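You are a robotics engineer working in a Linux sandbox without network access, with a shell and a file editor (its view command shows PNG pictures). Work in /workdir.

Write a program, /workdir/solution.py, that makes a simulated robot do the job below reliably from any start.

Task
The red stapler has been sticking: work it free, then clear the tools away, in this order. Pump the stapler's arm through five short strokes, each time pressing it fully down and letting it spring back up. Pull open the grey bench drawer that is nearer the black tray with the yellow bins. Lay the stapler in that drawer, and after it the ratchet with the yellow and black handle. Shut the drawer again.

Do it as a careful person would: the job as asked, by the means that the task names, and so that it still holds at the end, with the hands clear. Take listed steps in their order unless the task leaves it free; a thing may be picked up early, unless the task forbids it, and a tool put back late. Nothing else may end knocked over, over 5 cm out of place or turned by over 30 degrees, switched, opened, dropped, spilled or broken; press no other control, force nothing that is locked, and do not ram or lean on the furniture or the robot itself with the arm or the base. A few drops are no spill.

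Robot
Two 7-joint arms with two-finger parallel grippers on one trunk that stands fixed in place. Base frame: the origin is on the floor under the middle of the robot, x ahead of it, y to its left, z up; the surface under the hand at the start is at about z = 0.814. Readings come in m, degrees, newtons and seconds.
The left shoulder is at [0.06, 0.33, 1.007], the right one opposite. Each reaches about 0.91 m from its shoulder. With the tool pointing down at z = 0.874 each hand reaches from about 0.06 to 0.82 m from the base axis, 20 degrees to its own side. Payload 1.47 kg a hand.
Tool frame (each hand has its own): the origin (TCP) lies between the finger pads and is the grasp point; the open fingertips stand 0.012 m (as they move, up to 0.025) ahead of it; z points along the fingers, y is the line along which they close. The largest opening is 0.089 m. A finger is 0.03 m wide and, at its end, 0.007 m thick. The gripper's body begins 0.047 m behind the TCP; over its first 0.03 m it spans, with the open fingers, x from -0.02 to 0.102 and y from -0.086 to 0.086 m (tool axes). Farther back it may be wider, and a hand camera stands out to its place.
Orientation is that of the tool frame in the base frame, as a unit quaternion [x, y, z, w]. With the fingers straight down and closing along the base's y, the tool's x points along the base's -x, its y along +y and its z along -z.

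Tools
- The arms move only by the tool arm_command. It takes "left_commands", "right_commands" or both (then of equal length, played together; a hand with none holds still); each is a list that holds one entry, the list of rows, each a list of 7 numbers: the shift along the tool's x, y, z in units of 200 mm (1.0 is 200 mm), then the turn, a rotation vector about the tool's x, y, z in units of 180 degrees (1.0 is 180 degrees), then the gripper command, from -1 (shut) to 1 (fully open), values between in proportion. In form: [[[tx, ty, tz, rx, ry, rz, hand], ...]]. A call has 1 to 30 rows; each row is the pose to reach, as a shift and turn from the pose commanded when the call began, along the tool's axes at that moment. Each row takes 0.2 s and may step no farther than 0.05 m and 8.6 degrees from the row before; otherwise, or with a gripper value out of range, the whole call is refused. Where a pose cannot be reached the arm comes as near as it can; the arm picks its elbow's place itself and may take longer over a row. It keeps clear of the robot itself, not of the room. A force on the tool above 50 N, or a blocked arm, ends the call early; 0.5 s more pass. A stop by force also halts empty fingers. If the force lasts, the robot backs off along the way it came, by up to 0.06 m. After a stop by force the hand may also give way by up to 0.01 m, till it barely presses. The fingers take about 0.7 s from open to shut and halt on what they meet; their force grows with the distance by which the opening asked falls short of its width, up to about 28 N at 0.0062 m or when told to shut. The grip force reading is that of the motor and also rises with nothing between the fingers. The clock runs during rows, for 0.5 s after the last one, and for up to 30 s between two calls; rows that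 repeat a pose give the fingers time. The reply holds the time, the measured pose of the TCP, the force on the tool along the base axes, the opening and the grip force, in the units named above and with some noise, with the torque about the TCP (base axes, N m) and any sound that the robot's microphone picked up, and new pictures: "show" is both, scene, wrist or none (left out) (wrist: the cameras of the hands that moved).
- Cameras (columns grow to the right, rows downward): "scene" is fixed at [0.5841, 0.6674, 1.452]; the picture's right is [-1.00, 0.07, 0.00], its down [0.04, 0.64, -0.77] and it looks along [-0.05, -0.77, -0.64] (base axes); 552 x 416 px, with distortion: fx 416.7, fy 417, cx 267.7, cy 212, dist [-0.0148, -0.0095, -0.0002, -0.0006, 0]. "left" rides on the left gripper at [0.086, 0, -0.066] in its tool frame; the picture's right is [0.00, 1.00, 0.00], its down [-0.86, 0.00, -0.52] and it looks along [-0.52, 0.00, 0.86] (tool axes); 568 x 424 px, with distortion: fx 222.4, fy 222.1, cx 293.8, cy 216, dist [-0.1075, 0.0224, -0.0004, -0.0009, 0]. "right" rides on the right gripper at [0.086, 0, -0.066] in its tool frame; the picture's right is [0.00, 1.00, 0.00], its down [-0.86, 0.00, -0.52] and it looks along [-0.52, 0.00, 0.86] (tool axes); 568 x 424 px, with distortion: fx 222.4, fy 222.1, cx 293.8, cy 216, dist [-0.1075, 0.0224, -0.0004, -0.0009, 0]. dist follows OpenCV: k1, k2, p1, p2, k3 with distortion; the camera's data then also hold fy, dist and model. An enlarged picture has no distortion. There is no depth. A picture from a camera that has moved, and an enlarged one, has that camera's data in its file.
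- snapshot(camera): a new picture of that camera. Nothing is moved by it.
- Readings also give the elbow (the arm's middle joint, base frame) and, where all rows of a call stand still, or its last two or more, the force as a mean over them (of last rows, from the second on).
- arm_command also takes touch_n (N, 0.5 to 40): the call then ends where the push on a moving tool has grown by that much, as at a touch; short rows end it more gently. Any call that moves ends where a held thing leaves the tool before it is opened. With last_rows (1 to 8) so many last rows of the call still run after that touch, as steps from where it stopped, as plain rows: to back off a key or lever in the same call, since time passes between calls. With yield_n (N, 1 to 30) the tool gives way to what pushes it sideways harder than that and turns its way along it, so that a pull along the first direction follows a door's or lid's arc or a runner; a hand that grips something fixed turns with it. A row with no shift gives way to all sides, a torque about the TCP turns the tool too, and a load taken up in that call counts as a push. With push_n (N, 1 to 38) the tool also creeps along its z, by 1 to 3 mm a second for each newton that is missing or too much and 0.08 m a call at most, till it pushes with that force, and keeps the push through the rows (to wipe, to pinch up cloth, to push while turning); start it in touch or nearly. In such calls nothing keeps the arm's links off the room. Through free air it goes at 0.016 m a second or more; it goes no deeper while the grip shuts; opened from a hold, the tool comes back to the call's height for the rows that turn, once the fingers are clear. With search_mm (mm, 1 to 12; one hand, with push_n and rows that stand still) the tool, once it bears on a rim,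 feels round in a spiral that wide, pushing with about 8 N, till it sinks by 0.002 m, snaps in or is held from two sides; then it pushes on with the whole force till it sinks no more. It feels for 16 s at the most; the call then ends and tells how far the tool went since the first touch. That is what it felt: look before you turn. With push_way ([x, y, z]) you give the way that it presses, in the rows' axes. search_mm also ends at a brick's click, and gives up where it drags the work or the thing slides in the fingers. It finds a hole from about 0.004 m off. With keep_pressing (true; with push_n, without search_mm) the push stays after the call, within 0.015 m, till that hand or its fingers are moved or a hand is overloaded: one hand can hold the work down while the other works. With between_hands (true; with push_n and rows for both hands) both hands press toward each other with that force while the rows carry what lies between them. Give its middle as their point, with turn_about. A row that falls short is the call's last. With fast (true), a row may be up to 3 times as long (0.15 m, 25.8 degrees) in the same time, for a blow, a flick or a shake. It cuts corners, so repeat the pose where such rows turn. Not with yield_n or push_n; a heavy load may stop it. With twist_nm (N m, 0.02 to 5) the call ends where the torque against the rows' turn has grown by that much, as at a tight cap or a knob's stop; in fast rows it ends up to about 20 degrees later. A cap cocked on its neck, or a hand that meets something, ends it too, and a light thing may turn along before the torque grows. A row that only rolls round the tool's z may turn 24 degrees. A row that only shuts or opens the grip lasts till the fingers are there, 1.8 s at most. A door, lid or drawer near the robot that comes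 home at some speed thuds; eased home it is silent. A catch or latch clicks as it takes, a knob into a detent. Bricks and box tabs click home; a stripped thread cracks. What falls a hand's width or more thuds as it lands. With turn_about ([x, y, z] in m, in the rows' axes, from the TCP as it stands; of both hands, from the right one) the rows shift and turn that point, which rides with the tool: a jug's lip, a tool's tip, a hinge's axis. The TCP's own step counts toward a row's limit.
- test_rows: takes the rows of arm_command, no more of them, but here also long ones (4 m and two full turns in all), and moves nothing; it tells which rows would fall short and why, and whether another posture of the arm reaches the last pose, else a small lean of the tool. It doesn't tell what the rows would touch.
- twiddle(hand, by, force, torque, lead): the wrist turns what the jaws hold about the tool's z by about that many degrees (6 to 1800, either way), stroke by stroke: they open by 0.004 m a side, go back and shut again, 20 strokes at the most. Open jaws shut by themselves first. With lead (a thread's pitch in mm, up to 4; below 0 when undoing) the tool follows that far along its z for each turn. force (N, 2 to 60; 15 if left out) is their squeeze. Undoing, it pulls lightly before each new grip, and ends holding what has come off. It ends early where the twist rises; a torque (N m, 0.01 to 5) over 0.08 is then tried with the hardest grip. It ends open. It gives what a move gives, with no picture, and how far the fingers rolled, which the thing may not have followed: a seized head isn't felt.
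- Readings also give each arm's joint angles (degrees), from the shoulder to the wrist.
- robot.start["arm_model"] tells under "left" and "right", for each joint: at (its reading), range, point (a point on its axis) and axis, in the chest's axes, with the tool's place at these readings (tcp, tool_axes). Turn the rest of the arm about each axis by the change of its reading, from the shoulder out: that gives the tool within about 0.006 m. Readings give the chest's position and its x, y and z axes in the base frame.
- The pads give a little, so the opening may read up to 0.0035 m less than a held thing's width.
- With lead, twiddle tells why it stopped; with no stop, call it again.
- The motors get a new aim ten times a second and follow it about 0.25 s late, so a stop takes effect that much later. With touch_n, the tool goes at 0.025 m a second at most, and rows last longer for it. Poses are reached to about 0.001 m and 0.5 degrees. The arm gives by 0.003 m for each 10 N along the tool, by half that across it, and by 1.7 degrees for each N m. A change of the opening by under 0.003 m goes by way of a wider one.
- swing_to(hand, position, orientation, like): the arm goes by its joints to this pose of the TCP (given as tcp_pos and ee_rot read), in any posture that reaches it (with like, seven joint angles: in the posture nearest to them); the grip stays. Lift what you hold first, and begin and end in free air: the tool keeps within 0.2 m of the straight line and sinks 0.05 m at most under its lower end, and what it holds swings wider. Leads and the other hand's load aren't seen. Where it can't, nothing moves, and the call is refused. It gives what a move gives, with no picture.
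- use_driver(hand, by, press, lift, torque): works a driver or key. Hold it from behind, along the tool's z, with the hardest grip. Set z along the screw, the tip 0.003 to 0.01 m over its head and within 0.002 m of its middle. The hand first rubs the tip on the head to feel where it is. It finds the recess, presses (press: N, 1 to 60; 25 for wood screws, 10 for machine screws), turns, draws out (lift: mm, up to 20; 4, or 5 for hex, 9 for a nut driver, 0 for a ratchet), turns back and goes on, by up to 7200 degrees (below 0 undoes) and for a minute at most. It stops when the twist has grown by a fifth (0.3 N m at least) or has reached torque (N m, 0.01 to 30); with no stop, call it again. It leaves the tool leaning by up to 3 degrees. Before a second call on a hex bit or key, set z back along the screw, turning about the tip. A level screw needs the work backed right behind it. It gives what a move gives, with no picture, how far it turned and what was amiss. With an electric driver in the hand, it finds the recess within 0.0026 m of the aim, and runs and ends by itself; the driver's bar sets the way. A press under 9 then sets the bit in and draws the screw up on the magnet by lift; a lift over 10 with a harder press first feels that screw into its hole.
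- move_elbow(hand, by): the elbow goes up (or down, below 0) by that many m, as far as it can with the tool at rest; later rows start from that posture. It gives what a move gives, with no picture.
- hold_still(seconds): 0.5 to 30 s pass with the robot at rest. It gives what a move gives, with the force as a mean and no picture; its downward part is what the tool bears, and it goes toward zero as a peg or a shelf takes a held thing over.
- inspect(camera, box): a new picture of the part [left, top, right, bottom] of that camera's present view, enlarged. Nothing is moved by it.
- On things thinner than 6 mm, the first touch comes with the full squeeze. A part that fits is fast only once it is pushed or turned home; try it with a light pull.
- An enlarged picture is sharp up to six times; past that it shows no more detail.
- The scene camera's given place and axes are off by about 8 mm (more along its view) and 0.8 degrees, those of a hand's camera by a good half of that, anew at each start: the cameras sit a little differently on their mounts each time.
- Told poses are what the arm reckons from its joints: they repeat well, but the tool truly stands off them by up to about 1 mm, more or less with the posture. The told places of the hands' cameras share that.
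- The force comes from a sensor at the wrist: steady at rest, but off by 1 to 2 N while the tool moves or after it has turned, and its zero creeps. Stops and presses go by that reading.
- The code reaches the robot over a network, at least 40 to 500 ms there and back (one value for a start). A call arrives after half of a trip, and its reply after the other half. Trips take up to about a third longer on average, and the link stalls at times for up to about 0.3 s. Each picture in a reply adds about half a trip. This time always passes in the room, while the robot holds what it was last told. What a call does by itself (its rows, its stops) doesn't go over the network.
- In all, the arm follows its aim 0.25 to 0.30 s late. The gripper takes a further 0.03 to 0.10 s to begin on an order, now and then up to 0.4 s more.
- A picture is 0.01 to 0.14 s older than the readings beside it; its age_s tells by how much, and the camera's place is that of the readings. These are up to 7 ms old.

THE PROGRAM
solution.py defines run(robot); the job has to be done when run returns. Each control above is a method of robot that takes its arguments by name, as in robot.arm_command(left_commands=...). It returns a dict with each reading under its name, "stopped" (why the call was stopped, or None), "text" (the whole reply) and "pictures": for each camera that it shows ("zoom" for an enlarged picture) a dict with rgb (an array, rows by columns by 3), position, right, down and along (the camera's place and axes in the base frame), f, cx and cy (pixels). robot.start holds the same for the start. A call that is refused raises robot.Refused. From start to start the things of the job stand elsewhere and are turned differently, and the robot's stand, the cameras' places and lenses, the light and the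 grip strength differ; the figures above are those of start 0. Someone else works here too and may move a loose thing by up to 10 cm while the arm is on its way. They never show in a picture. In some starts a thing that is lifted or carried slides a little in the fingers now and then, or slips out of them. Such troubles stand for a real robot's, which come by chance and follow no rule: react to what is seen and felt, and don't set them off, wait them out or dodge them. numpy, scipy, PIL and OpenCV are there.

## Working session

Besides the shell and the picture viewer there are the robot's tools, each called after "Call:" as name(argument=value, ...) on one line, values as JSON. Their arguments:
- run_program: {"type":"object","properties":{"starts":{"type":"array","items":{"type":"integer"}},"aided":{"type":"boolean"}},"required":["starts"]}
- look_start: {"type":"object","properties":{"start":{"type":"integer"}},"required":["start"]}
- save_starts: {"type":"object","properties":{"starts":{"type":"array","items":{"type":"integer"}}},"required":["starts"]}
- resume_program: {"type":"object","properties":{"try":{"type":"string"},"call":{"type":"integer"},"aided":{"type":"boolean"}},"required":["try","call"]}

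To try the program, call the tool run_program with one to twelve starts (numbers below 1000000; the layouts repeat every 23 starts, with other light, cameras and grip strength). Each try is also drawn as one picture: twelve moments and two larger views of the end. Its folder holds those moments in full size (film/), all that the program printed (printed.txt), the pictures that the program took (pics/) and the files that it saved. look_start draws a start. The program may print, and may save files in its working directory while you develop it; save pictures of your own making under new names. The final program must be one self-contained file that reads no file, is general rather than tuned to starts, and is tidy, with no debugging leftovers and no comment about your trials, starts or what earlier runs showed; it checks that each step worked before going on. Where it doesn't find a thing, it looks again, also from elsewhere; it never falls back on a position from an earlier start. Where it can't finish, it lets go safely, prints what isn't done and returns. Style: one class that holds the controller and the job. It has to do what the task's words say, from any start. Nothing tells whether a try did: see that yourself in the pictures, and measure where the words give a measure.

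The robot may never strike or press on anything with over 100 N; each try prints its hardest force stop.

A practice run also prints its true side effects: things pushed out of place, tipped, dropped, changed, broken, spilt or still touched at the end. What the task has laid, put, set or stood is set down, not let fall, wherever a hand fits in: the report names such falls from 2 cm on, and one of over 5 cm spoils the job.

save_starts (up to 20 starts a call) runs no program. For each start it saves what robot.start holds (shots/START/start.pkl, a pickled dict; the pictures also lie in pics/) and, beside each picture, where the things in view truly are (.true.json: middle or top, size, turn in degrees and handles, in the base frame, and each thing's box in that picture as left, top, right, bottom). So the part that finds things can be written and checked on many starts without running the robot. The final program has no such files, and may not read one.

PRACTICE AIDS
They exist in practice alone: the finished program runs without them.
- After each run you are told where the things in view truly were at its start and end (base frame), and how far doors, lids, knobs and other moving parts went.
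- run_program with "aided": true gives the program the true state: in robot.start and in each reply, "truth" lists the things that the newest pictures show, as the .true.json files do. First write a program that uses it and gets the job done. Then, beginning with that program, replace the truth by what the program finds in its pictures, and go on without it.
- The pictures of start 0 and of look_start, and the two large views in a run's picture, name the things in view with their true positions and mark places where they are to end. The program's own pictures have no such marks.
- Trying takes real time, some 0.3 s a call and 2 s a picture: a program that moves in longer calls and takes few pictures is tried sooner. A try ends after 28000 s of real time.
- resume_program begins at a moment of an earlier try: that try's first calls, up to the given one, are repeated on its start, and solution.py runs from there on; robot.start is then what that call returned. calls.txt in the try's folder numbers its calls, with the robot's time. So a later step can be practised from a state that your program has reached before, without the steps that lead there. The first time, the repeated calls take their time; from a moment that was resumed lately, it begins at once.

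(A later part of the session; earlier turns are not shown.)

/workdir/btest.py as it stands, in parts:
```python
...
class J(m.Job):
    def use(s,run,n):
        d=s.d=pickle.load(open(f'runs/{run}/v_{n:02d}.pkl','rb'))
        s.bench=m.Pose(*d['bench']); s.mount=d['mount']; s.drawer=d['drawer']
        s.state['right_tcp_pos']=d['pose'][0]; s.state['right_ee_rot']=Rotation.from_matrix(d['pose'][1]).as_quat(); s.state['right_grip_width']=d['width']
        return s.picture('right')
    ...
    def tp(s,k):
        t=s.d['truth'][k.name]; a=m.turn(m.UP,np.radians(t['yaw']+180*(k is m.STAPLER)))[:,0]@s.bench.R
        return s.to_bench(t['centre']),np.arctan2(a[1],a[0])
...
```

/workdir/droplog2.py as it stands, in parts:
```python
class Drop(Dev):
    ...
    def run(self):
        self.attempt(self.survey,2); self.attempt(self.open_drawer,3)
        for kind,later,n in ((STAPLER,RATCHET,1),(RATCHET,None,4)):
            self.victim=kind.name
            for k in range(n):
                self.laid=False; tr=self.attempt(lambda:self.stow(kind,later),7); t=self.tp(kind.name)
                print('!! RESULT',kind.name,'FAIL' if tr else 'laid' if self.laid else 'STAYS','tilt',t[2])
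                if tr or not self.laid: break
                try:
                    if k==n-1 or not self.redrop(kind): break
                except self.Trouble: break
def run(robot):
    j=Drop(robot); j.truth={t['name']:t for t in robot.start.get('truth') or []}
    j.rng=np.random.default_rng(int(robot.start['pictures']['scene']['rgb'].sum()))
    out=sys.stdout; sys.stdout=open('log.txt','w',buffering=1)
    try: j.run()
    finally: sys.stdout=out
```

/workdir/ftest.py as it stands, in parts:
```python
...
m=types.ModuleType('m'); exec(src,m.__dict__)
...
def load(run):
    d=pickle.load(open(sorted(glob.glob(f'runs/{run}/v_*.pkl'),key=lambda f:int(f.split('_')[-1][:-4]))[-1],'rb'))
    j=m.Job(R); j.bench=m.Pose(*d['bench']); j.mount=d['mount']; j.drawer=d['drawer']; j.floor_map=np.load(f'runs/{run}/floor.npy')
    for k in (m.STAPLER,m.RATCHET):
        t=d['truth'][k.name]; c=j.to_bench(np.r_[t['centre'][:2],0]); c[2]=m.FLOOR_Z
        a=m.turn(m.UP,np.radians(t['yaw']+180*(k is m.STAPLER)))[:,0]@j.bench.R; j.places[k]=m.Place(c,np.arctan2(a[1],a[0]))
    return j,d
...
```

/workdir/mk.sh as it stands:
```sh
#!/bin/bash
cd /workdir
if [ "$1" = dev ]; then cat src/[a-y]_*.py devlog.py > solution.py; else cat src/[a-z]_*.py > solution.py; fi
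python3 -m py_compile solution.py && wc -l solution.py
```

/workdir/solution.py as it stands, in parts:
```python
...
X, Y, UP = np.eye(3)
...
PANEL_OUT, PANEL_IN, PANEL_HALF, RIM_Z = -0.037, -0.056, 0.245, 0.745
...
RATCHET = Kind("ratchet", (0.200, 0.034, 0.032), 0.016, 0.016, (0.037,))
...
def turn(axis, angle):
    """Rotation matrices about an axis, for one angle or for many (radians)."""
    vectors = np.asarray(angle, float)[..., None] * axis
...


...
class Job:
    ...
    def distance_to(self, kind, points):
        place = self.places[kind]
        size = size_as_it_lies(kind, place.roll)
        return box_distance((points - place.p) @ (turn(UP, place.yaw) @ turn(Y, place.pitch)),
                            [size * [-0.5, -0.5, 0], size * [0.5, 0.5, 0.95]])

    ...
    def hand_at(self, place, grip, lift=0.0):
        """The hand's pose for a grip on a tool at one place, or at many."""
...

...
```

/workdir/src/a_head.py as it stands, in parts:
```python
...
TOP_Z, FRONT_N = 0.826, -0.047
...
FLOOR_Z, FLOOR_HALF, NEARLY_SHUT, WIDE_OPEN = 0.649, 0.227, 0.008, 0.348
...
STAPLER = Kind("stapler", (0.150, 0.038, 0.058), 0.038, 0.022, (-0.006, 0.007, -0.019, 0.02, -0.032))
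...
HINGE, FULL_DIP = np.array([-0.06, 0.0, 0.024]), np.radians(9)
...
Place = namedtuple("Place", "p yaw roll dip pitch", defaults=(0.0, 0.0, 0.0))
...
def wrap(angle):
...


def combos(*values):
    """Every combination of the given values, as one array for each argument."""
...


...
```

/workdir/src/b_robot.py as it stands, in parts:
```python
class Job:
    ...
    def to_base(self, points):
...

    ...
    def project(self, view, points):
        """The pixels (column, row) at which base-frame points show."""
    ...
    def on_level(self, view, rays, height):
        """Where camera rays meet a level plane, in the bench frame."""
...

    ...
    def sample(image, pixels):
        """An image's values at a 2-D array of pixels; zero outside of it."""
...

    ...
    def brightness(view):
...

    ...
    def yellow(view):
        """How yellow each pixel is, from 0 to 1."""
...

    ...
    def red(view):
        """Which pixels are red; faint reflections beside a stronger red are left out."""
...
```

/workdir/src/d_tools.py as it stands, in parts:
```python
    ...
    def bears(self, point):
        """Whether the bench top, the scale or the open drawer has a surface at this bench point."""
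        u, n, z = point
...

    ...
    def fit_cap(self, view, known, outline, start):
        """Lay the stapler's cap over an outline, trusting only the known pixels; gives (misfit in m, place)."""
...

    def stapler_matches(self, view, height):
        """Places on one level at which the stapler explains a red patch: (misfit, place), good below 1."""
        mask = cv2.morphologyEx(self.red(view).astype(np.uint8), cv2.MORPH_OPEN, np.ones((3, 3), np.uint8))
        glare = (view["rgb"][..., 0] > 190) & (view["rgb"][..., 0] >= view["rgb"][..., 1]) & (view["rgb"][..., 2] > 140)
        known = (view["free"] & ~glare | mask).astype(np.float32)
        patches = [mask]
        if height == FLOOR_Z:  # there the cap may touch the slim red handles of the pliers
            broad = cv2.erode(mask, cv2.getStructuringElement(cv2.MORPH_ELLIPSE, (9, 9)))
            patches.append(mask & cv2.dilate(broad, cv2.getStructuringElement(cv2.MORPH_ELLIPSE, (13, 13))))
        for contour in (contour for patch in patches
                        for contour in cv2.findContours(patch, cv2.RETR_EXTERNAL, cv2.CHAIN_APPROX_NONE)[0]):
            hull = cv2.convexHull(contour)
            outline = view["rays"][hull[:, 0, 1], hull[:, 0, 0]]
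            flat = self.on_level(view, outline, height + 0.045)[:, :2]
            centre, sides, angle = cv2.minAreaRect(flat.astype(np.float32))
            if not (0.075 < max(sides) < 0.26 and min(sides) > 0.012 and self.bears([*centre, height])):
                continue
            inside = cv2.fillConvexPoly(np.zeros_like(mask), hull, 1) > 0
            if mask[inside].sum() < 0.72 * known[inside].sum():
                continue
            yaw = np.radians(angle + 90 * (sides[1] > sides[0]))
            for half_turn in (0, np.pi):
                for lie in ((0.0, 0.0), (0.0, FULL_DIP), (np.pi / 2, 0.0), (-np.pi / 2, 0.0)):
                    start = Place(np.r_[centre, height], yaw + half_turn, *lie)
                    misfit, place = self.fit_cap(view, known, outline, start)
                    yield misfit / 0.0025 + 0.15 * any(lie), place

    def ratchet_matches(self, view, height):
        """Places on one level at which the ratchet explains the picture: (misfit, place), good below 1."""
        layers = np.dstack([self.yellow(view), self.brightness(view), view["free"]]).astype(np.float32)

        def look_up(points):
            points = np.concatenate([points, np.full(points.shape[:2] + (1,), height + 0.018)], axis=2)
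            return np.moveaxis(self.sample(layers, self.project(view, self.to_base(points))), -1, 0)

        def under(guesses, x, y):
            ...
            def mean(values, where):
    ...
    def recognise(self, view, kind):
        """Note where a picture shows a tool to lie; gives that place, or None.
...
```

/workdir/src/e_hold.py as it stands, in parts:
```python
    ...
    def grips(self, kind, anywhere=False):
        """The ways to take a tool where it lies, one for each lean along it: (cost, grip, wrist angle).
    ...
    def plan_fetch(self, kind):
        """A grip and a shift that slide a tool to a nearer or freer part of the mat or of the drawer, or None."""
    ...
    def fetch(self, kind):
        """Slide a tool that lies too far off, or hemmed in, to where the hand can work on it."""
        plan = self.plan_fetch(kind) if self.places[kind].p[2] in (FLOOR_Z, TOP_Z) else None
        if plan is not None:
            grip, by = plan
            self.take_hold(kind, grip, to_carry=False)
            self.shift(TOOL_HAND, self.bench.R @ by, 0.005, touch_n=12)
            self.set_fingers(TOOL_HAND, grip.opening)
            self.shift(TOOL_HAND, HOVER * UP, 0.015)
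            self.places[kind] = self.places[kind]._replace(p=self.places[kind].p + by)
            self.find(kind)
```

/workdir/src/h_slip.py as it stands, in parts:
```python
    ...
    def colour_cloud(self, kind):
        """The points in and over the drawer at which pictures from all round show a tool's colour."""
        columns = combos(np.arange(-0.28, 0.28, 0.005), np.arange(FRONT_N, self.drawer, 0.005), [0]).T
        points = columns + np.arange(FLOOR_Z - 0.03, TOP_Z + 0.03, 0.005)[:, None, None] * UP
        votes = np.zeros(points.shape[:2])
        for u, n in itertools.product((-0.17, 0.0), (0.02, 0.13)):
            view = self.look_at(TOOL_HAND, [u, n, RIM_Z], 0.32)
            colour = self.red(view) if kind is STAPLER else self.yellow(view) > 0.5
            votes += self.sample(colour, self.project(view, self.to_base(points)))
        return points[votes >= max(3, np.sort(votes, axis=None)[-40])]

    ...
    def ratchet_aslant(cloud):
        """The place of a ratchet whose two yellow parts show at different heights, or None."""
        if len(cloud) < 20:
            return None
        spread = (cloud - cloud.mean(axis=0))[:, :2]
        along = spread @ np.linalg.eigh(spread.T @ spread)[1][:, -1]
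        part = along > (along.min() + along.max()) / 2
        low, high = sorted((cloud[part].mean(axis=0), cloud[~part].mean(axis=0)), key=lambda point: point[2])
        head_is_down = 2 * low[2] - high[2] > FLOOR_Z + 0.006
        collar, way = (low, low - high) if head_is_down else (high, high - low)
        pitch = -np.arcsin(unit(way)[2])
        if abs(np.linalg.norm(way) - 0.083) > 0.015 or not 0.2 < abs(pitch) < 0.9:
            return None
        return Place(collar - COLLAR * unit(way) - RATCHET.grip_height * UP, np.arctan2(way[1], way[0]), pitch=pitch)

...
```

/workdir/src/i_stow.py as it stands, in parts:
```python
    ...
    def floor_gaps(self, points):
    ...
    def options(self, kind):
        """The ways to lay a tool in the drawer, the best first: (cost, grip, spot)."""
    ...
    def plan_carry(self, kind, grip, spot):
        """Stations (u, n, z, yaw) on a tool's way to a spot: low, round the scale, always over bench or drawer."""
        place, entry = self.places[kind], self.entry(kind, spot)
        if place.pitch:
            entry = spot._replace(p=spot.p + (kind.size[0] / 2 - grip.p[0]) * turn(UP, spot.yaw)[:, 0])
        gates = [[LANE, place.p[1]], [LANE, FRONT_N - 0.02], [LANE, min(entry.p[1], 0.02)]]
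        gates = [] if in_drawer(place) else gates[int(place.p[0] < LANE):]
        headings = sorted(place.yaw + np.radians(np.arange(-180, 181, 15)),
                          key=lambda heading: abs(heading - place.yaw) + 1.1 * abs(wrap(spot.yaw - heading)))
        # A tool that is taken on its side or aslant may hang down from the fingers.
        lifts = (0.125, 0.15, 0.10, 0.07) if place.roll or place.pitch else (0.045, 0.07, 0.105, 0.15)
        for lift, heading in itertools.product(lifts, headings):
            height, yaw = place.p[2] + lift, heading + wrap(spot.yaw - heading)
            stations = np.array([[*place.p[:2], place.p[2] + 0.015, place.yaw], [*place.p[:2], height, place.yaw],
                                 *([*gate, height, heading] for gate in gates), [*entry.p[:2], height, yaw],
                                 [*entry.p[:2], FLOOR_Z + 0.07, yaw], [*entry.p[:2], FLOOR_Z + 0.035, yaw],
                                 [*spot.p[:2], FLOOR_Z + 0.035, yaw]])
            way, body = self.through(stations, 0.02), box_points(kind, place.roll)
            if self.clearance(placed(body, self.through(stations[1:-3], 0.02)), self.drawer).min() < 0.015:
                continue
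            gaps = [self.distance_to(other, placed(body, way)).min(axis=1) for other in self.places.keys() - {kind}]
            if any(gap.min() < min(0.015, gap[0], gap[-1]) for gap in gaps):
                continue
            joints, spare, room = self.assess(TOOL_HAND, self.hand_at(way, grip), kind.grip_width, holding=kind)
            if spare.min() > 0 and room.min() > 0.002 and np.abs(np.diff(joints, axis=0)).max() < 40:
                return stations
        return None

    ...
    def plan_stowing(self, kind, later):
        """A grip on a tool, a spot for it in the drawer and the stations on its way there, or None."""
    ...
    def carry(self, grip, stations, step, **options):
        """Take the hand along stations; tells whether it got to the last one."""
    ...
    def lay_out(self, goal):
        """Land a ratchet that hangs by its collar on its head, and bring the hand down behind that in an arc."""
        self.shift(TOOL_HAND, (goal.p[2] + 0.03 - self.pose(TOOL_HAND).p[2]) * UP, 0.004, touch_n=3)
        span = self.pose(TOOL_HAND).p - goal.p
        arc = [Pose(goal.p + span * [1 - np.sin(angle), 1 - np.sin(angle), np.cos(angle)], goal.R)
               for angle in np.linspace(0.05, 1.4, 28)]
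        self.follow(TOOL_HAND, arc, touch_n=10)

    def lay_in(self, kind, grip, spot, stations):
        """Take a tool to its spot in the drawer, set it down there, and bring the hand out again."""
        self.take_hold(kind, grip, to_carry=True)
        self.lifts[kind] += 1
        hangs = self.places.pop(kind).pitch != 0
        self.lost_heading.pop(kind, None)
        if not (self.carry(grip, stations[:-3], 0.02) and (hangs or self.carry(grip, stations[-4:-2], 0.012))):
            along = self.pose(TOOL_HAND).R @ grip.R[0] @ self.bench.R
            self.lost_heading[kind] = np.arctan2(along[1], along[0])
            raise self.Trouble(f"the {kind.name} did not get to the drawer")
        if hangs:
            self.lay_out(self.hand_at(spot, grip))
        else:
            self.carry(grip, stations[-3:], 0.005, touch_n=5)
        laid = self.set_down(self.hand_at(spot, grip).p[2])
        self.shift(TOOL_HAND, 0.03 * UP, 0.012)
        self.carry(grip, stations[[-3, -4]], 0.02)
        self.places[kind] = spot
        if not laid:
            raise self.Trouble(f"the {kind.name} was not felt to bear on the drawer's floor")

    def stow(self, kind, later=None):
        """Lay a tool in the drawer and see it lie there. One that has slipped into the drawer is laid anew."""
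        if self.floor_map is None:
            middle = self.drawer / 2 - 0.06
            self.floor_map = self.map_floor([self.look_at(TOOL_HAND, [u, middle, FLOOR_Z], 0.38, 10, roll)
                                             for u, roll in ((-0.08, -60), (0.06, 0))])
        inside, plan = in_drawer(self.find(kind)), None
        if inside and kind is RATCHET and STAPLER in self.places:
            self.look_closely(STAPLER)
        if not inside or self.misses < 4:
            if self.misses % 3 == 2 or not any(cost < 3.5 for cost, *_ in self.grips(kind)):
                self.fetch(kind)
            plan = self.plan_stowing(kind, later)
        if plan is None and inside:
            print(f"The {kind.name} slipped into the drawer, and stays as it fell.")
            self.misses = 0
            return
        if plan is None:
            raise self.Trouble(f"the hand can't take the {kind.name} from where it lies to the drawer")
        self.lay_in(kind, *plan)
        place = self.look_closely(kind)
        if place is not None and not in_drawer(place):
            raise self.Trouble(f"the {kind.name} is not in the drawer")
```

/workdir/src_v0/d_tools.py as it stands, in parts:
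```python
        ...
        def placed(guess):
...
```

```bash
cd /workdir && python3 - <<'P'
def sub(f,a,b):
    s=open(f).read(); assert s.count(a)==1,(f,a,s.count(a)); open(f,'w').write(s.replace(a,b))
s=open('src/d_tools.py').read()
i=s.index('        patches = [mask]\n'); j=s.index('            hull = cv2.convexHull(contour)')
s=s[:i]+'''        contours = list(cv2.findContours(mask, cv2.RETR_EXTERNAL, cv2.CHAIN_APPROX_NONE)[0])
        if height == FLOOR_Z:  # there the cap may touch another red thing
            fresh = mask * (self.floor_gaps(self.on_level(view, view["rays"], FLOOR_Z + 0.005)) > 0.002)
            contours += cv2.findContours(fresh, cv2.RETR_EXTERNAL, cv2.CHAIN_APPROX_NONE)[0]
        for contour in contours:
'''+s[j:]
open('src/d_tools.py','w').write(s)
P
sed -i 's/if len(cloud) < 20:/if len(cloud) < 40:/' src/h_slip.py
cat > ctest.py <<'P'
from btest import *
j=J(R); j.lifts[m.STAPLER]=1; j.floor_map=np.load('runs/043_start322/floor.npy')
for n in (11,12,14,16,17,21,22,23,24):
    j.places={}; p=j.recognise(j.use('043_start322',n),m.STAPLER); t=j.tp(m.STAPLER)
    print(n,p and ((1000*(p.p-t[0])[:2]).round(),np.degrees(m.wrap(p.yaw-t[1])).round(),p.roll,j.trust[m.STAPLER]))
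for run,n0 in (('043_start314',33),('043_start313',37),('043_start315',38),('040_start323',10),('043_start318',59),('043_start320',51),('043_start321',120),('043_start315',57)):
    it=iter(range(n0,n0+4)); j.use(run,n0); t=j.tp(m.RATCHET); j.look_at=lambda *a:j.use(run,next(it)); cloud=j.colour_cloud(m.RATCHET)
    spread = (cloud - cloud.mean(axis=0))[:, :2]
    along = spread @ np.linalg.eigh(spread.T @ spread)[1][:, -1]
    part = along > (along.min() + along.max()) / 2
    print(run,t[0],np.degrees(t[1]).round(),[(len(c),c.mean(0)) for c in (cloud[part],cloud[~part])])
P
python3 ctest.py | sed 's/np.float64//g; s/array//g'
```

```text
11 None
12 None
14 None
16 None
17 None
21 None
22 None
23 None
24 None
043_start314 [-0.157  0.039  0.71 ] 42.0 [(33, ([-0.17 ,  0.035,  0.706])), (39, ([-0.163,  0.037,  0.718]))]
043_start313 [-0.127  0.125  0.678] -153.0 [(122, ([-0.12 ,  0.13 ,  0.673])), (39, ([-0.046,  0.161,  0.696]))]
043_start315 [-0.169  0.018  0.726] -173.0 [(131, ([-0.158,  0.018,  0.727])), (47, ([-0.08 ,  0.03 ,  0.708]))]
040_start323 [-0.114  0.022  0.703] -148.0 [(98, ([-0.115,  0.028,  0.711])), (104, ([-0.051,  0.065,  0.75 ]))]
043_start318 [-0.165  0.002  0.713] 180.0 [(110, ([-0.154, -0.003,  0.706])), (17, ([-0.085,  0.001,  0.665]))]
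043_start320 [-0.166  0.077  0.724] -150.0 [(45, ([-0.156,  0.075,  0.719])), (39, ([-0.096,  0.115,  0.683]))]
043_start321 [-0.099 -0.013  0.687] -18.0 [(104, ([-0.183,  0.016,  0.706])), (131, ([-0.106, -0.01 ,  0.682]))]
043_start315 [-0.107  0.243  0.719] -85.0 [(67, ([-0.113,  0.31 ,  0.78 ])), (167, ([-0.108,  0.248,  0.725]))]
```

```bash
cd /workdir && python3 - <<'P'
def sub(f,a,b):
    s=open(f).read(); assert s.count(a)==1,(f,a,s.count(a)); open(f,'w').write(s.replace(a,b))
sub('src/h_slip.py','''        votes = np.zeros(points.shape[:2])
''','''        shown, hidden = np.zeros((2,) + points.shape[:2])
''')
sub('src/h_slip.py','''            colour = self.red(view) if kind is STAPLER else self.yellow(view) > 0.5
            votes += self.sample(colour, self.project(view, self.to_base(points)))
''','''            pixels = self.project(view, self.to_base(points))
            shown += self.sample(self.red(view) if kind is STAPLER else self.yellow(view) > 0.5, pixels)
            hidden += self.sample(~view["free"], pixels)
        votes = np.minimum(shown + hidden * (shown >= 2), 4)
''')
sub('src/h_slip.py','''        low, high = sorted((cloud[part].mean(axis=0), cloud[~part].mean(axis=0)), key=lambda point: point[2])
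        head_is_down = 2 * low[2] - high[2] > FLOOR_Z + 0.006
''','''        lower, upper = sorted((cloud[part], cloud[~part]), key=lambda points: points[:, 2].mean())
        low, high = lower.mean(axis=0), upper.mean(axis=0)
        # The collar is the larger part, and the head beyond it can't be under the floor.
        head_is_down = 2 * low[2] - high[2] + 0.04 * np.log(len(lower) / len(upper)) > FLOOR_Z + 0.006
''')
P
python3 btest.py | sed 's/np.float64//g; s/array//' | grep -v "None$" ; cat > dtest.py <<'P'
from btest import *
j=J(R); j.lifts[m.STAPLER]=1; j.floor_map=np.load('runs/043_start322/floor.npy'); o=[]
for n in (12,17,22):
    v=j.use('043_start322',n); t=j.tp(m.STAPLER)
    for mis,p in sorted(j.stapler_matches(v,m.FLOOR_Z),key=lambda e:e[0])[:3]: print(n,round(mis,2),(1000*(p.p-t[0])[:2]).round(),np.degrees(m.wrap(p.yaw-t[1])).round(),p.roll)
    mask=j.red(v); fresh=j.floor_gaps(j.on_level(v,v['rays'],m.FLOOR_Z+0.005))>0.002
    c=j.project(v,j.to_base(t[0])).astype(int); im=v['rgb']; im2=np.dstack([mask*255,fresh*90,fresh*90]).astype(np.uint8)
    o.append(np.vstack([cv2.resize(i[c[1]-70:c[1]+70,c[0]-70:c[0]+70],None,fx=3,fy=3,interpolation=0) for i in (im,im2)]))
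cv2.imwrite('pics/a.png',np.hstack(o)[...,::-1])
P
python3 dtest.py
```

```text
12 1.61 [-10.   6.] -171.0 1.5707963267948966
12 1.68 [-8.  8.] -2.0 -1.5707963267948966
12 1.8 [-31.  25.] 179.0 -1.5707963267948966
17 1.29 [-10.   7.] -170.0 1.5707963267948966
17 1.36 [-8.  8.] -3.0 -1.5707963267948966
17 1.65 [-31.  26.] 179.0 -1.5707963267948966
22 1.48 [-11.   7.] -166.0 1.5707963267948966
22 1.52 [-9.  9.] -0.0 -1.5707963267948966
22 1.56 [-30.  26.] 180.0 -1.5707963267948966Traceback (most recent call last):
  File "/workdir/btest.py", line 17, in <module>
    j.places={}; p=j.recognise(j.use('043_start322',n),m.STAPLER); t=j.tp(m.STAPLER)
                   ~~~~~~~~~~~^^^^^^^^^^^^^^^^^^^^^^^^^^^^^^^^^^^
  File "<string>", line 703, in recognise
  File "<string>", line 610, in stapler_matches
  File "<string>", line 1123, in floor_gaps
AttributeError: 'NoneType' object has no attribute 'T'
```

View /workdir/pics/a.png

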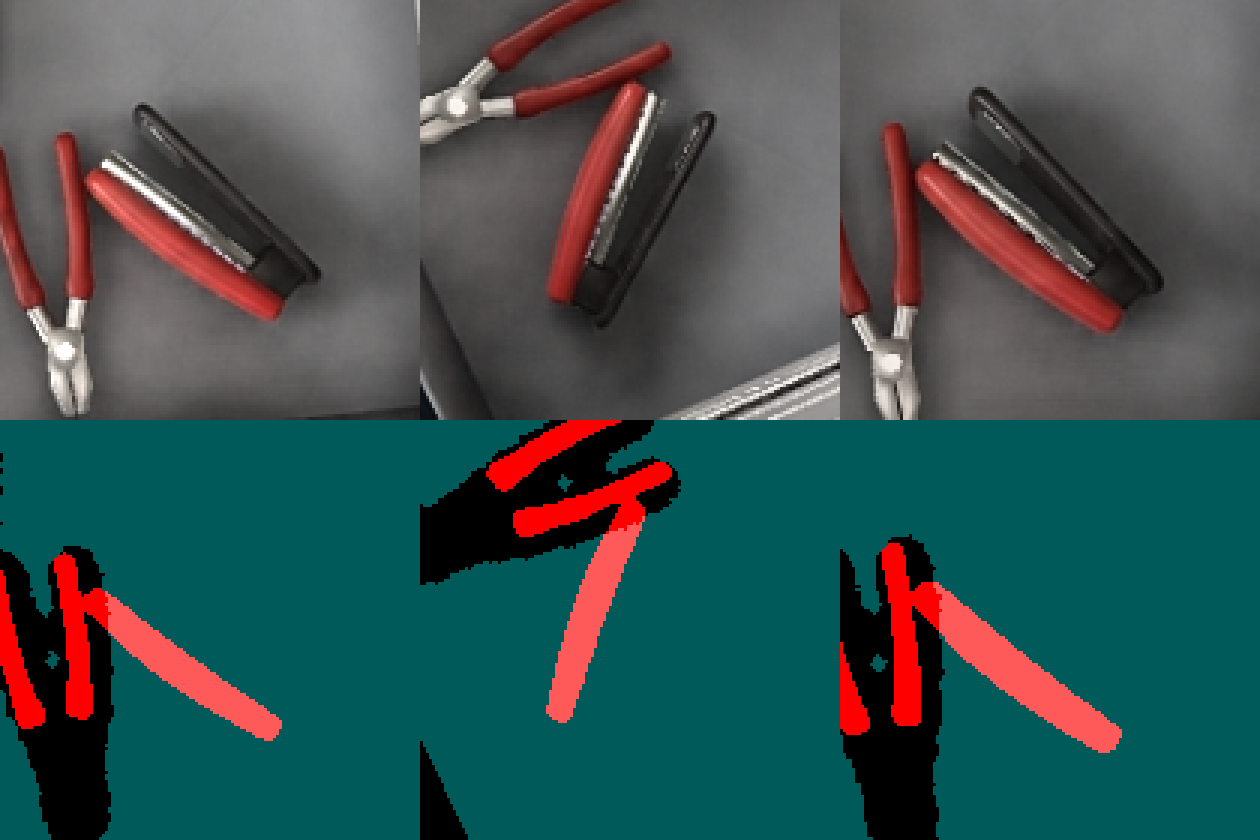

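```bash
cd /workdir && python3 - <<'P'
s=open('src/d_tools.py').read()
i=s.index('    def stapler_matches('); j=s.index('    def ratchet_matches(')
s=s[:i]+'''    def red_patches(self, view, height):
        """The solid red patches of a picture: (rays to its outline, the pixels that can be trusted) for each.

        In the drawer they are also given without what lay there before, since red things may touch."""
        red = cv2.morphologyEx(self.red(view).astype(np.uint8), cv2.MORPH_OPEN, np.ones((3, 3), np.uint8))
        glare = (view["rgb"][..., 0] > 190) & (view["rgb"][..., 0] >= view["rgb"][..., 1]) & (view["rgb"][..., 2] > 140)
        areas = [True]
        if height == FLOOR_Z:
            areas.append(self.floor_gaps(self.on_level(view, view["rays"], FLOOR_Z + 0.005)) > 0.002)
        for area in areas:
            mask, known = red * area, ((view["free"] & ~glare | red) * area).astype(np.float32)
            for contour in cv2.findContours(mask, cv2.RETR_EXTERNAL, cv2.CHAIN_APPROX_NONE)[0]:
                hull = cv2.convexHull(contour)
                inside = cv2.fillConvexPoly(np.zeros_like(mask), hull, 1) > 0
                if mask[inside].sum() >= 0.72 * known[inside].sum():
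                    yield view["rays"][hull[:, 0, 1], hull[:, 0, 0]], known

    def stapler_matches(self, view, height):
        """Places on one level at which the stapler explains a red patch: (misfit, place), good below 1."""
        for outline, known in self.red_patches(view, height):
            flat = self.on_level(view, outline, height + 0.045)[:, :2]
            centre, sides, angle = cv2.minAreaRect(flat.astype(np.float32))
            if not (0.075 < max(sides) < 0.26 and min(sides) > 0.012 and self.bears([*centre, height])):
                continue
            yaw = np.radians(angle + 90 * (sides[1] > sides[0]))
            for half_turn in (0, np.pi):
                for lie in ((0.0, 0.0), (0.0, FULL_DIP), (np.pi / 2, 0.0), (-np.pi / 2, 0.0)):
                    start = Place(np.r_[centre, height], yaw + half_turn, *lie)
                    misfit, place = self.fit_cap(view, known, outline, start)
                    yield misfit / 0.0025 + 0.15 * any(lie), place

'''+s[j:]
open('src/d_tools.py','w').write(s)
P
sed -i "s|j=J(R); j.lifts\[m.STAPLER\]=1$|j=J(R); j.lifts[m.STAPLER]=1; j.floor_map=np.load('runs/043_start322/floor.npy')|" btest.py
python3 btest.py | sed 's/np.float64//g; s/array//' | grep -v "\] None$"; python3 dtest.py
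```

```text
11 (([-17.,  -1.]), (-164.0), 1.5707963267948966)
12 (([-27.,  31.]), (15.0), 1.5707963267948966)
14 (([-23.,  11.]), (-161.0), 0.0)
16 None
17 (([-26.,  30.]), (14.0), 1.5707963267948966)
21 (([-7., 12.]), (-167.0), 1.5707963267948966)
22 (([-7., 11.]), (-167.0), 1.5707963267948966)
23 (([-31.,  34.]), (18.0), 1.5707963267948966)
24 (([-31.,  30.]), (-178.0), -1.5707963267948966)
040_start323 10 202 [0.635, 0.771] ((27.0), ([-8.,  2.,  4.]), (-2.0))
040_start323 26 192 [0.635, 0.765] ((26.0), ([-4.,  2.,  6.]), (-2.0))
040_start323 42 182 [0.637, 0.768] ((27.0), ([-5.,  2.,  4.]), (-1.0))
040_start323 58 264 [0.636, 0.735] ((18.0), ([-2.,  6.,  3.]), (-2.0))
040_start323 74 216 [0.635, 0.757] ((25.0), ([-5.,  3.,  3.]), (-3.0))
040_start323 90 252 [0.636, 0.747] ((20.0), ([-4.,  5.,  4.]), (-3.0))
043_start313 37 161 [0.648, 0.709] ((16.0), ([-1.,  1., -7.]), (-4.0))
043_start314 33 162 [0.644, 0.775] ((28.0), ([-3.,  3., -2.]), (1.0))
043_start315 38 181 [0.678, 0.774] ((-14.0), ([ 2., -1.,  4.]), (1.0))
043_start315 57 253 [0.647, 0.792] ((42.0), ([-0., -3.,  1.]), (0.0))
043_start318 59 127 [0.64, 0.786] ((-30.0), ([ 3., -5., -3.]), (3.0))
043_start320 51 84 [0.654, 0.795] ((-27.0), ([ 4., -7., -1.]), (4.0))
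043_start321 120 241 [0.648, 0.725] ((17.0), ([ 0.,  0., -8.]), (-0.0))
043_start321 134 265 [0.648, 0.747] ((19.0), ([ 1., -1., -3.]), (0.0))
12 0.48 [-27.  31.] 15.0 1.5707963267948966
12 0.48 [-7. 11.] -167.0 1.5707963267948966
12 0.49 [-28.  29.] -180.0 -1.5707963267948966
17 0.46 [-26.  30.] 14.0 1.5707963267948966
17 0.47 [-7. 11.] -167.0 1.5707963267948966
17 0.48 [-6. 13.] -1.0 -1.5707963267948966
22 0.42 [-7. 11.] -167.0 1.5707963267948966
22 0.43 [-28.  30.] 15.0 1.5707963267948966
22 0.47 [-29.  29.] -179.0 -1.5707963267948966
```

```bash
cd /workdir && cat > etest.py <<'P'
from btest import *
from multiprocessing import Pool
import os
def one(run):
    out=[]
    if not os.path.exists(f'runs/{run}/floor.npy'): return out
    j=J(R); j.lifts[m.STAPLER]=1; j.floor_map=np.load(f'runs/{run}/floor.npy'); seen={}
    for f in sorted(glob.glob(f'runs/{run}/v_*.pkl')):
        n=int(f.split('_')[-1][:-4]); d=pickle.load(open(f,'rb'))
        t=d['truth'].get('stapler')
        if not t or abs(t['tilt']-91)>4 or d['pic'].get('hand')!='right' or 'holds_well' in d['tag']: continue
        key=tuple(np.round(d['pose'][0],2))+tuple(np.round(t['centre'],2))
        if key in seen: continue
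        seen[key]=1
        j.places={}; p=j.recognise(j.use(run,n),m.STAPLER); t=j.tp(m.STAPLER)
        if p: out.append((run,n,round(1000*np.linalg.norm((p.p-t[0])[:2])),round(abs(np.degrees(m.wrap(p.yaw-t[1])))),p.roll!=0))
    return out
if __name__=='__main__':
    runs=[r[5:] for r in sorted(glob.glob('runs/0[2-4]*')) if os.path.exists(r+'/log.txt') and 'tilt 91' in open(r+'/log.txt').read()]
    res=sum(Pool(4).map(one,runs),[])
    from collections import Counter
    c=Counter((r[0],'ok' if r[2]<22 and r[3]<10 and r[4] else 'rev' if r[2]<22 and r[4] else 'bad' if r[4] else 'upright') for r in res)
    for run in sorted({k[0] for k in c}): print(run,{k[1]:v for k,v in c.items() if k[0]==run},end='; ')
    print(Counter(k[1] for k in c.elements()))
P
nproc; time python3 etest.py
python3 - <<'P'
def sub(f,a,b):
    s=open(f).read(); assert s.count(a)==1,(f,a,s.count(a)); open(f,'w').write(s.replace(a,b))
sub('/workdir/src/d_tools.py','''        for outline, known in self.red_patches(view, height):
''','''        def bare_beside(place):
            """From 0 to 1, how plain the picture is where a stapler on its side has its steel and its base."""
            points = combos(np.linspace(-0.03, 0.05, 5), np.sign(place.roll) * np.linspace(0, 0.03, 16), [0.03]).T
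            pixels = self.project(view, self.to_base(placed(points, place))).reshape(5, -1, 2)
            return max(1 - np.median(np.ptp(self.sample(self.brightness(view), pixels), axis=1)) / 0.8, 0)

        for outline, known in self.red_patches(view, height):
''')
sub('/workdir/src/d_tools.py','yield misfit / 0.0025 + 0.15 * any(lie), place','yield misfit / 0.0025 + 0.15 * any(lie) + (0.5 * bare_beside(place) if place.roll else 0), place')
P
python3 etest.py
```

```text
2
026_start218 {'ok': 5, 'rev': 4, 'upright': 1}; 027_start1 {'ok': 5, 'rev': 1}; 027_start13 {'ok': 4, 'bad': 1, 'rev': 1}; 027_start4 {'upright': 2, 'ok': 3, 'rev': 1, 'bad': 1}; 028_start10 {'ok': 2, 'rev': 2}; 028_start11 {'ok': 3, 'rev': 1}; 028_start15 {'rev': 1, 'ok': 3}; 028_start2 {'upright': 4, 'bad': 4, 'rev': 6, 'ok': 5}; 028_start22 {'rev': 2, 'ok': 1, 'bad': 1}; 028_start7 {'ok': 4, 'rev': 3}; 036_start322 {'bad': 3, 'ok': 2}; 043_start313 {'bad': 13, 'rev': 1, 'upright': 1, 'ok': 2}; 043_start316 {'ok': 7, 'rev': 4, 'bad': 1}; 043_start322 {'bad': 6, 'ok': 2, 'rev': 5, 'upright': 2}; Counter({'ok': 48, 'rev': 32, 'bad': 30, 'upright': 10})
026_start218 {'ok': 5, 'rev': 4, 'upright': 1}; 027_start1 {'ok': 5, 'rev': 1}; 027_start13 {'ok': 4, 'bad': 1, 'rev': 1}; 027_start4 {'upright': 2, 'ok': 3, 'rev': 2}; 028_start10 {'ok': 2, 'rev': 2}; 028_start11 {'ok': 3, 'rev': 1}; 028_start15 {'rev': 1, 'ok': 3}; 028_start2 {'upright': 4, 'bad': 3, 'rev': 6, 'ok': 6}; 028_start22 {'rev': 3, 'ok': 1}; 028_start7 {'ok': 4, 'rev': 3}; 036_start322 {'ok': 3, 'rev': 2}; 043_start313 {'bad': 4, 'ok': 8, 'rev': 4, 'upright': 1}; 043_start316 {'ok': 7, 'rev': 4, 'bad': 1}; 043_start322 {'rev': 9, 'ok': 4, 'upright': 2}; Counter({'ok': 58, 'rev': 43, 'upright': 10, 'bad': 9})
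real	0m36.877s
user	1m3.868s
sys	0m1.887s
```

```bash
cd /workdir && python3 - <<'P'
f='/workdir/src/d_tools.py'
s=open(f).read()
i=s.index('        def bare_beside(place):'); j=s.index('        for outline, known in self.red_patches')
s=s[:i]+'''        def gleam(place):
            """From -1 to 1, how much brighter a stapler on its side is at the steel in its nose than at its hinge."""
            nose = combos(np.linspace(0.04, 0.06, 6), np.linspace(-0.010, 0.006, 9), [0.028]).T
            hinge = combos(np.linspace(-0.064, -0.05, 6), np.linspace(0.005, 0.018, 9), [0.028]).T
            points = placed(np.array([nose, hinge]) * [1, np.sign(place.roll), 1], place)
            light = np.percentile(self.sample(self.brightness(view), self.project(view, self.to_base(points))), 85, 1)
            return np.clip(light[0] - light[1], -1, 1)

'''+s[j:]
s=s.replace('(0.5 * bare_beside(place) if place.roll else 0)','(0.3 - 0.3 * gleam(place) if place.roll else 0)')
open(f,'w').write(s)
P
python3 etest.py
```

```text
026_start218 {'upright': 2, 'bad': 4, 'ok': 4}; 027_start1 {'ok': 3, 'bad': 1, 'rev': 1}; 027_start13 {'ok': 5, 'bad': 1}; 027_start4 {'upright': 2, 'ok': 5}; 028_start10 {'ok': 4}; 028_start11 {'rev': 1, 'ok': 3}; 028_start15 {'ok': 4}; 028_start2 {'upright': 5, 'bad': 3, 'rev': 1, 'ok': 9}; 028_start22 {'ok': 2, 'bad': 1}; 028_start7 {'bad': 4, 'ok': 2, 'rev': 1}; 036_start322 {'ok': 2, 'bad': 1}; 043_start313 {'bad': 9, 'ok': 5, 'rev': 1, 'upright': 1}; 043_start316 {'rev': 1, 'ok': 11}; 043_start322 {'ok': 10, 'rev': 2, 'upright': 2}; Counter({'ok': 69, 'bad': 24, 'upright': 12, 'rev': 8})
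```

```bash
cd /workdir && python3 - <<'P'
f='/workdir/src/d_tools.py'
s=open(f).read()
i=s.index('        def gleam(place):'); j=s.index('        for outline, known in self.red_patches')
s=s[:i]+'''        def lacks_flank(place):
            """A stapler on its side shows a dark base and hinge, and bright steel along its middle and in its nose."""
            zones = [combos(np.linspace(*xs, 6), np.sign(place.roll) * np.linspace(*ys, 12), [0.028]).T for xs, ys in (
                ((-0.064, -0.05), (0.005, 0.018)), ((-0.03, 0.04), (0.003, 0.03)), ((0.04, 0.06), (-0.01, 0.006)))]
            pixels = self.project(view, self.to_base(placed(np.array(zones), place)))
            hinge, middle, nose = np.percentile(self.sample(self.brightness(view), pixels), (5, 90), axis=1).T
            return 0.5 * max(1 - np.ptp(middle) / 0.6, 0) + 0.3 * np.clip(0.6 + hinge[1] - nose[1], 0, 1)

'''+s[j:]
s=s.replace('(0.3 - 0.3 * gleam(place) if place.roll else 0)','(lacks_flank(place) if place.roll else 0)')
open(f,'w').write(s)
P
python3 etest.py
```

```text
026_start218 {'rev': 1, 'ok': 6, 'bad': 2, 'upright': 1}; 027_start1 {'ok': 3, 'bad': 1, 'rev': 2}; 027_start13 {'ok': 6}; 027_start4 {'upright': 2, 'ok': 5}; 028_start10 {'ok': 4}; 028_start11 {'rev': 1, 'ok': 3}; 028_start15 {'ok': 4}; 028_start2 {'upright': 4, 'bad': 3, 'rev': 1, 'ok': 11}; 028_start22 {'ok': 4}; 028_start7 {'ok': 4, 'bad': 2, 'rev': 1}; 036_start322 {'ok': 2, 'bad': 1}; 043_start313 {'ok': 8, 'rev': 2, 'upright': 1, 'bad': 4}; 043_start316 {'rev': 1, 'ok': 10, 'bad': 1}; 043_start322 {'ok': 11, 'rev': 2, 'upright': 2}; Counter({'ok': 81, 'bad': 14, 'rev': 11, 'upright': 10})
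```

```bash
cd /workdir && python3 - <<'P'
f='/workdir/src/d_tools.py'
s=open(f).read()
i=s.index('        def lacks_flank(place):'); j=s.index('        for outline, known in self.red_patches')
s=s[:i]+s[j:]
s=s.replace('(lacks_flank(place) if place.roll else 0)','self.flank_misfit(view, place)')
s=s.replace('''    def stapler_matches(''','''    def flank_misfit(self, view, place):
        """How far a stapler on its side fails to show steel beside its dark base, and more at its nose than behind."""
        if not place.roll:
            return 0.0
        spans = ((-0.064, -0.05), (0.005, 0.018)), ((-0.03, 0.04), (0.003, 0.03)), ((0.04, 0.06), (-0.01, 0.006))
        zones = [combos(np.linspace(*xs, 6), np.sign(place.roll) * np.linspace(*ys, 12), [0.028]).T for xs, ys in spans]
        light = self.sample(self.brightness(view), self.project(view, self.to_base(placed(np.array(zones), place))))
        hinge, middle, nose = np.percentile(light, (5, 90), axis=1).T
        return 0.5 * max(1 - np.ptp(middle) / 0.6, 0) + 0.3 * np.clip(0.6 + hinge.max() - nose.max(), 0, 1)

    def stapler_matches(''')
open(f,'w').write(s)
f='/workdir/src/e_hold.py'
s=open(f).read()
s=s.replace("self.places[kind].p[2] in (FLOOR_Z, TOP_Z)","self.places[kind].p[2] <= TOP_Z")
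open(f,'w').write(s)
P
cat > gtest.py <<'P'
from btest import *
for run,n0 in (('043_start314',33),('043_start313',37),('043_start315',38),('043_start318',59),('043_start320',51)):
    j=J(R); j.floor_map=np.load(f'runs/{run}/floor.npy'); k=m.RATCHET
    it=iter(range(n0,n0+4)); j.use(run,n0); j.look_at=lambda *a:j.use(run,next(it)); j.places[k]=j.ratchet_aslant(j.colour_cloud(k))
    t=j.tp(m.STAPLER); j.places[m.STAPLER]=m.Place(np.r_[t[0][:2],m.FLOOR_Z],t[1],np.pi/2*(j.d['truth']['stapler']['tilt']>45))
    t0=time.time(); G=j.grips(k); O=j.options(k); r=j.plan_stowing(k,None); f=j.plan_fetch(k)
    print(run,[float(round(c,1)) for c,*_ in G][:4],len(O),r and (r[0].p,r[1].p,r[2][1]),'fetch',f and (f[0].p,f[1]),round(time.time()-t0))
P
python3 gtest.py | sed 's/np.float64//g; s/array//g'
```

```text
   ways 9 grips 19 gap0 -0.018
043_start314 [1.1, 1.2, 1.7, 1.7] 291 (([-0.023,  0.002,  0.044]), ([-0.1  ,  0.211,  0.649]), ([-0.16 ,  0.042,  0.817,  0.748])) fetch (([-0.024,  0.   ,  0.039]), ([0.035, 0.035, 0.   ])) 6
   ways 6 grips 13 gap0 -0.02
043_start313 [1.1, 1.2, 2.0, 2.6] 53 None fetch (([-0.018, -0.   ,  0.037]), ([0.046, 0.019, 0.   ])) 7
   ways 8 grips 18 gap0 -0.004
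043_start315 [2.5, 2.5, 2.8, 2.8] 95 (([-0.026, -0.002,  0.024]), ([-0.1  ,  0.204,  0.649]), ([-0.167,  0.017,  0.839, -2.997])) fetch (([-0.052, -0.003,  0.022]), ([-0.019,  0.046,  0.   ])) 5
   ways 10 grips 0 gap0 -0.01
043_start318 [] 0 None fetch None 1
   ways 12 grips 22 gap0 -0.013
043_start320 [0.3, 0.3, 0.4, 0.4] 95 (([ 0.015, -0.   ,  0.035]), ([-0.08 ,  0.211,  0.649]), ([-0.162,  0.07 ,  0.832, -2.551])) fetch (([ 0.064, -0.007,  0.069]), ([-0.019, -0.046,  0.   ])) 4
```

```bash
cd /workdir && python3 - <<'P'
def sub(f,a,b):
    s=open(f).read(); assert s.count(a)==1,(f,a,s.count(a)); open(f,'w').write(s.replace(a,b))
f='src/i_stow.py'
sub(f,'''        if place.pitch:
            entry = spot._replace(p=spot.p + (kind.size[0] / 2 - grip.p[0]) * turn(UP, spot.yaw)[:, 0])
''','')
sub(f,'''        for lift, heading in itertools.product(lifts, headings):
''','''        over = entry.p + (kind.size[0] / 2 - grip.p[0] if place.pitch else 0) * turn(UP, spot.yaw)[:, 0]
        for lift, heading in itertools.product(lifts, headings):
''')
sub(f,"for gate in gates), [*entry.p[:2], height, yaw],","for gate in gates), [*over[:2], height, yaw],")
sub(f,'''            self.lay_out(self.hand_at(spot, grip))
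        else:
            self.carry(grip, stations[-3:], 0.005, touch_n=5)
''','''            self.lay_out(self.hand_at(self.entry(kind, spot), grip))
        self.carry(grip, stations[-2 if hangs else -3:], 0.005, touch_n=5)
''')
sub(f,'np.linspace(0.05, 1.4, 28)','np.linspace(0.05, 1.2, 24)')
sub(f,'''        if plan is None and inside:
''','''        place = self.places[kind]
        if plan is None and place.p[2] + kind.size[2] + kind.size[0] / 2 * abs(place.pitch) < RIM_Z:
''')
P
python3 gtest.py | sed 's/np.float64//g; s/array//g' | grep -v ways | cut -c1-150
python3 - <<'P'
s=open('/workdir/droplog2.py').read()
s=s.replace("((STAPLER,RATCHET,1),(RATCHET,None,4))","((STAPLER,RATCHET,2),(RATCHET,None,4))").replace("['rgb'].sum()))","['rgb'].sum())+1)")
open('/workdir/droplog2.py','w').write(s)
P
./mk.sh dev; cat droplog2.py >> solution.py
```

```text
043_start314 [1.1, 1.2, 1.7, 1.7] 291 (([-0.021, -0.   ,  0.044]), ([-0.1  ,  0.204,  0.649]), ([-0.16 ,  0.042,  0.817,  0.748])) fetch (([-0.024,  0
043_start313 [1.1, 1.2, 2.0, 2.6] 53 (([-0.004, -0.   ,  0.033]), ([-0.1  ,  0.204,  0.649]), ([-0.128,  0.126,  0.78 , -2.74 ])) fetch (([-0.018, -0.
043_start315 [2.5, 2.5, 2.8, 2.8] 95 (([-0.026, -0.002,  0.024]), ([-0.1  ,  0.204,  0.649]), ([-0.167,  0.017,  0.839, -2.997])) fetch (([-0.052, -0.
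043_start318 [] 0 None fetch None 1
043_start320 [0.3, 0.3, 0.4, 0.4] 95 (([ 0.015, -0.   ,  0.035]), ([-0.1  ,  0.204,  0.649]), ([-0.162,  0.07 ,  0.832, -2.551])) fetch (([ 0.064, -0.
1419 solution.py
```

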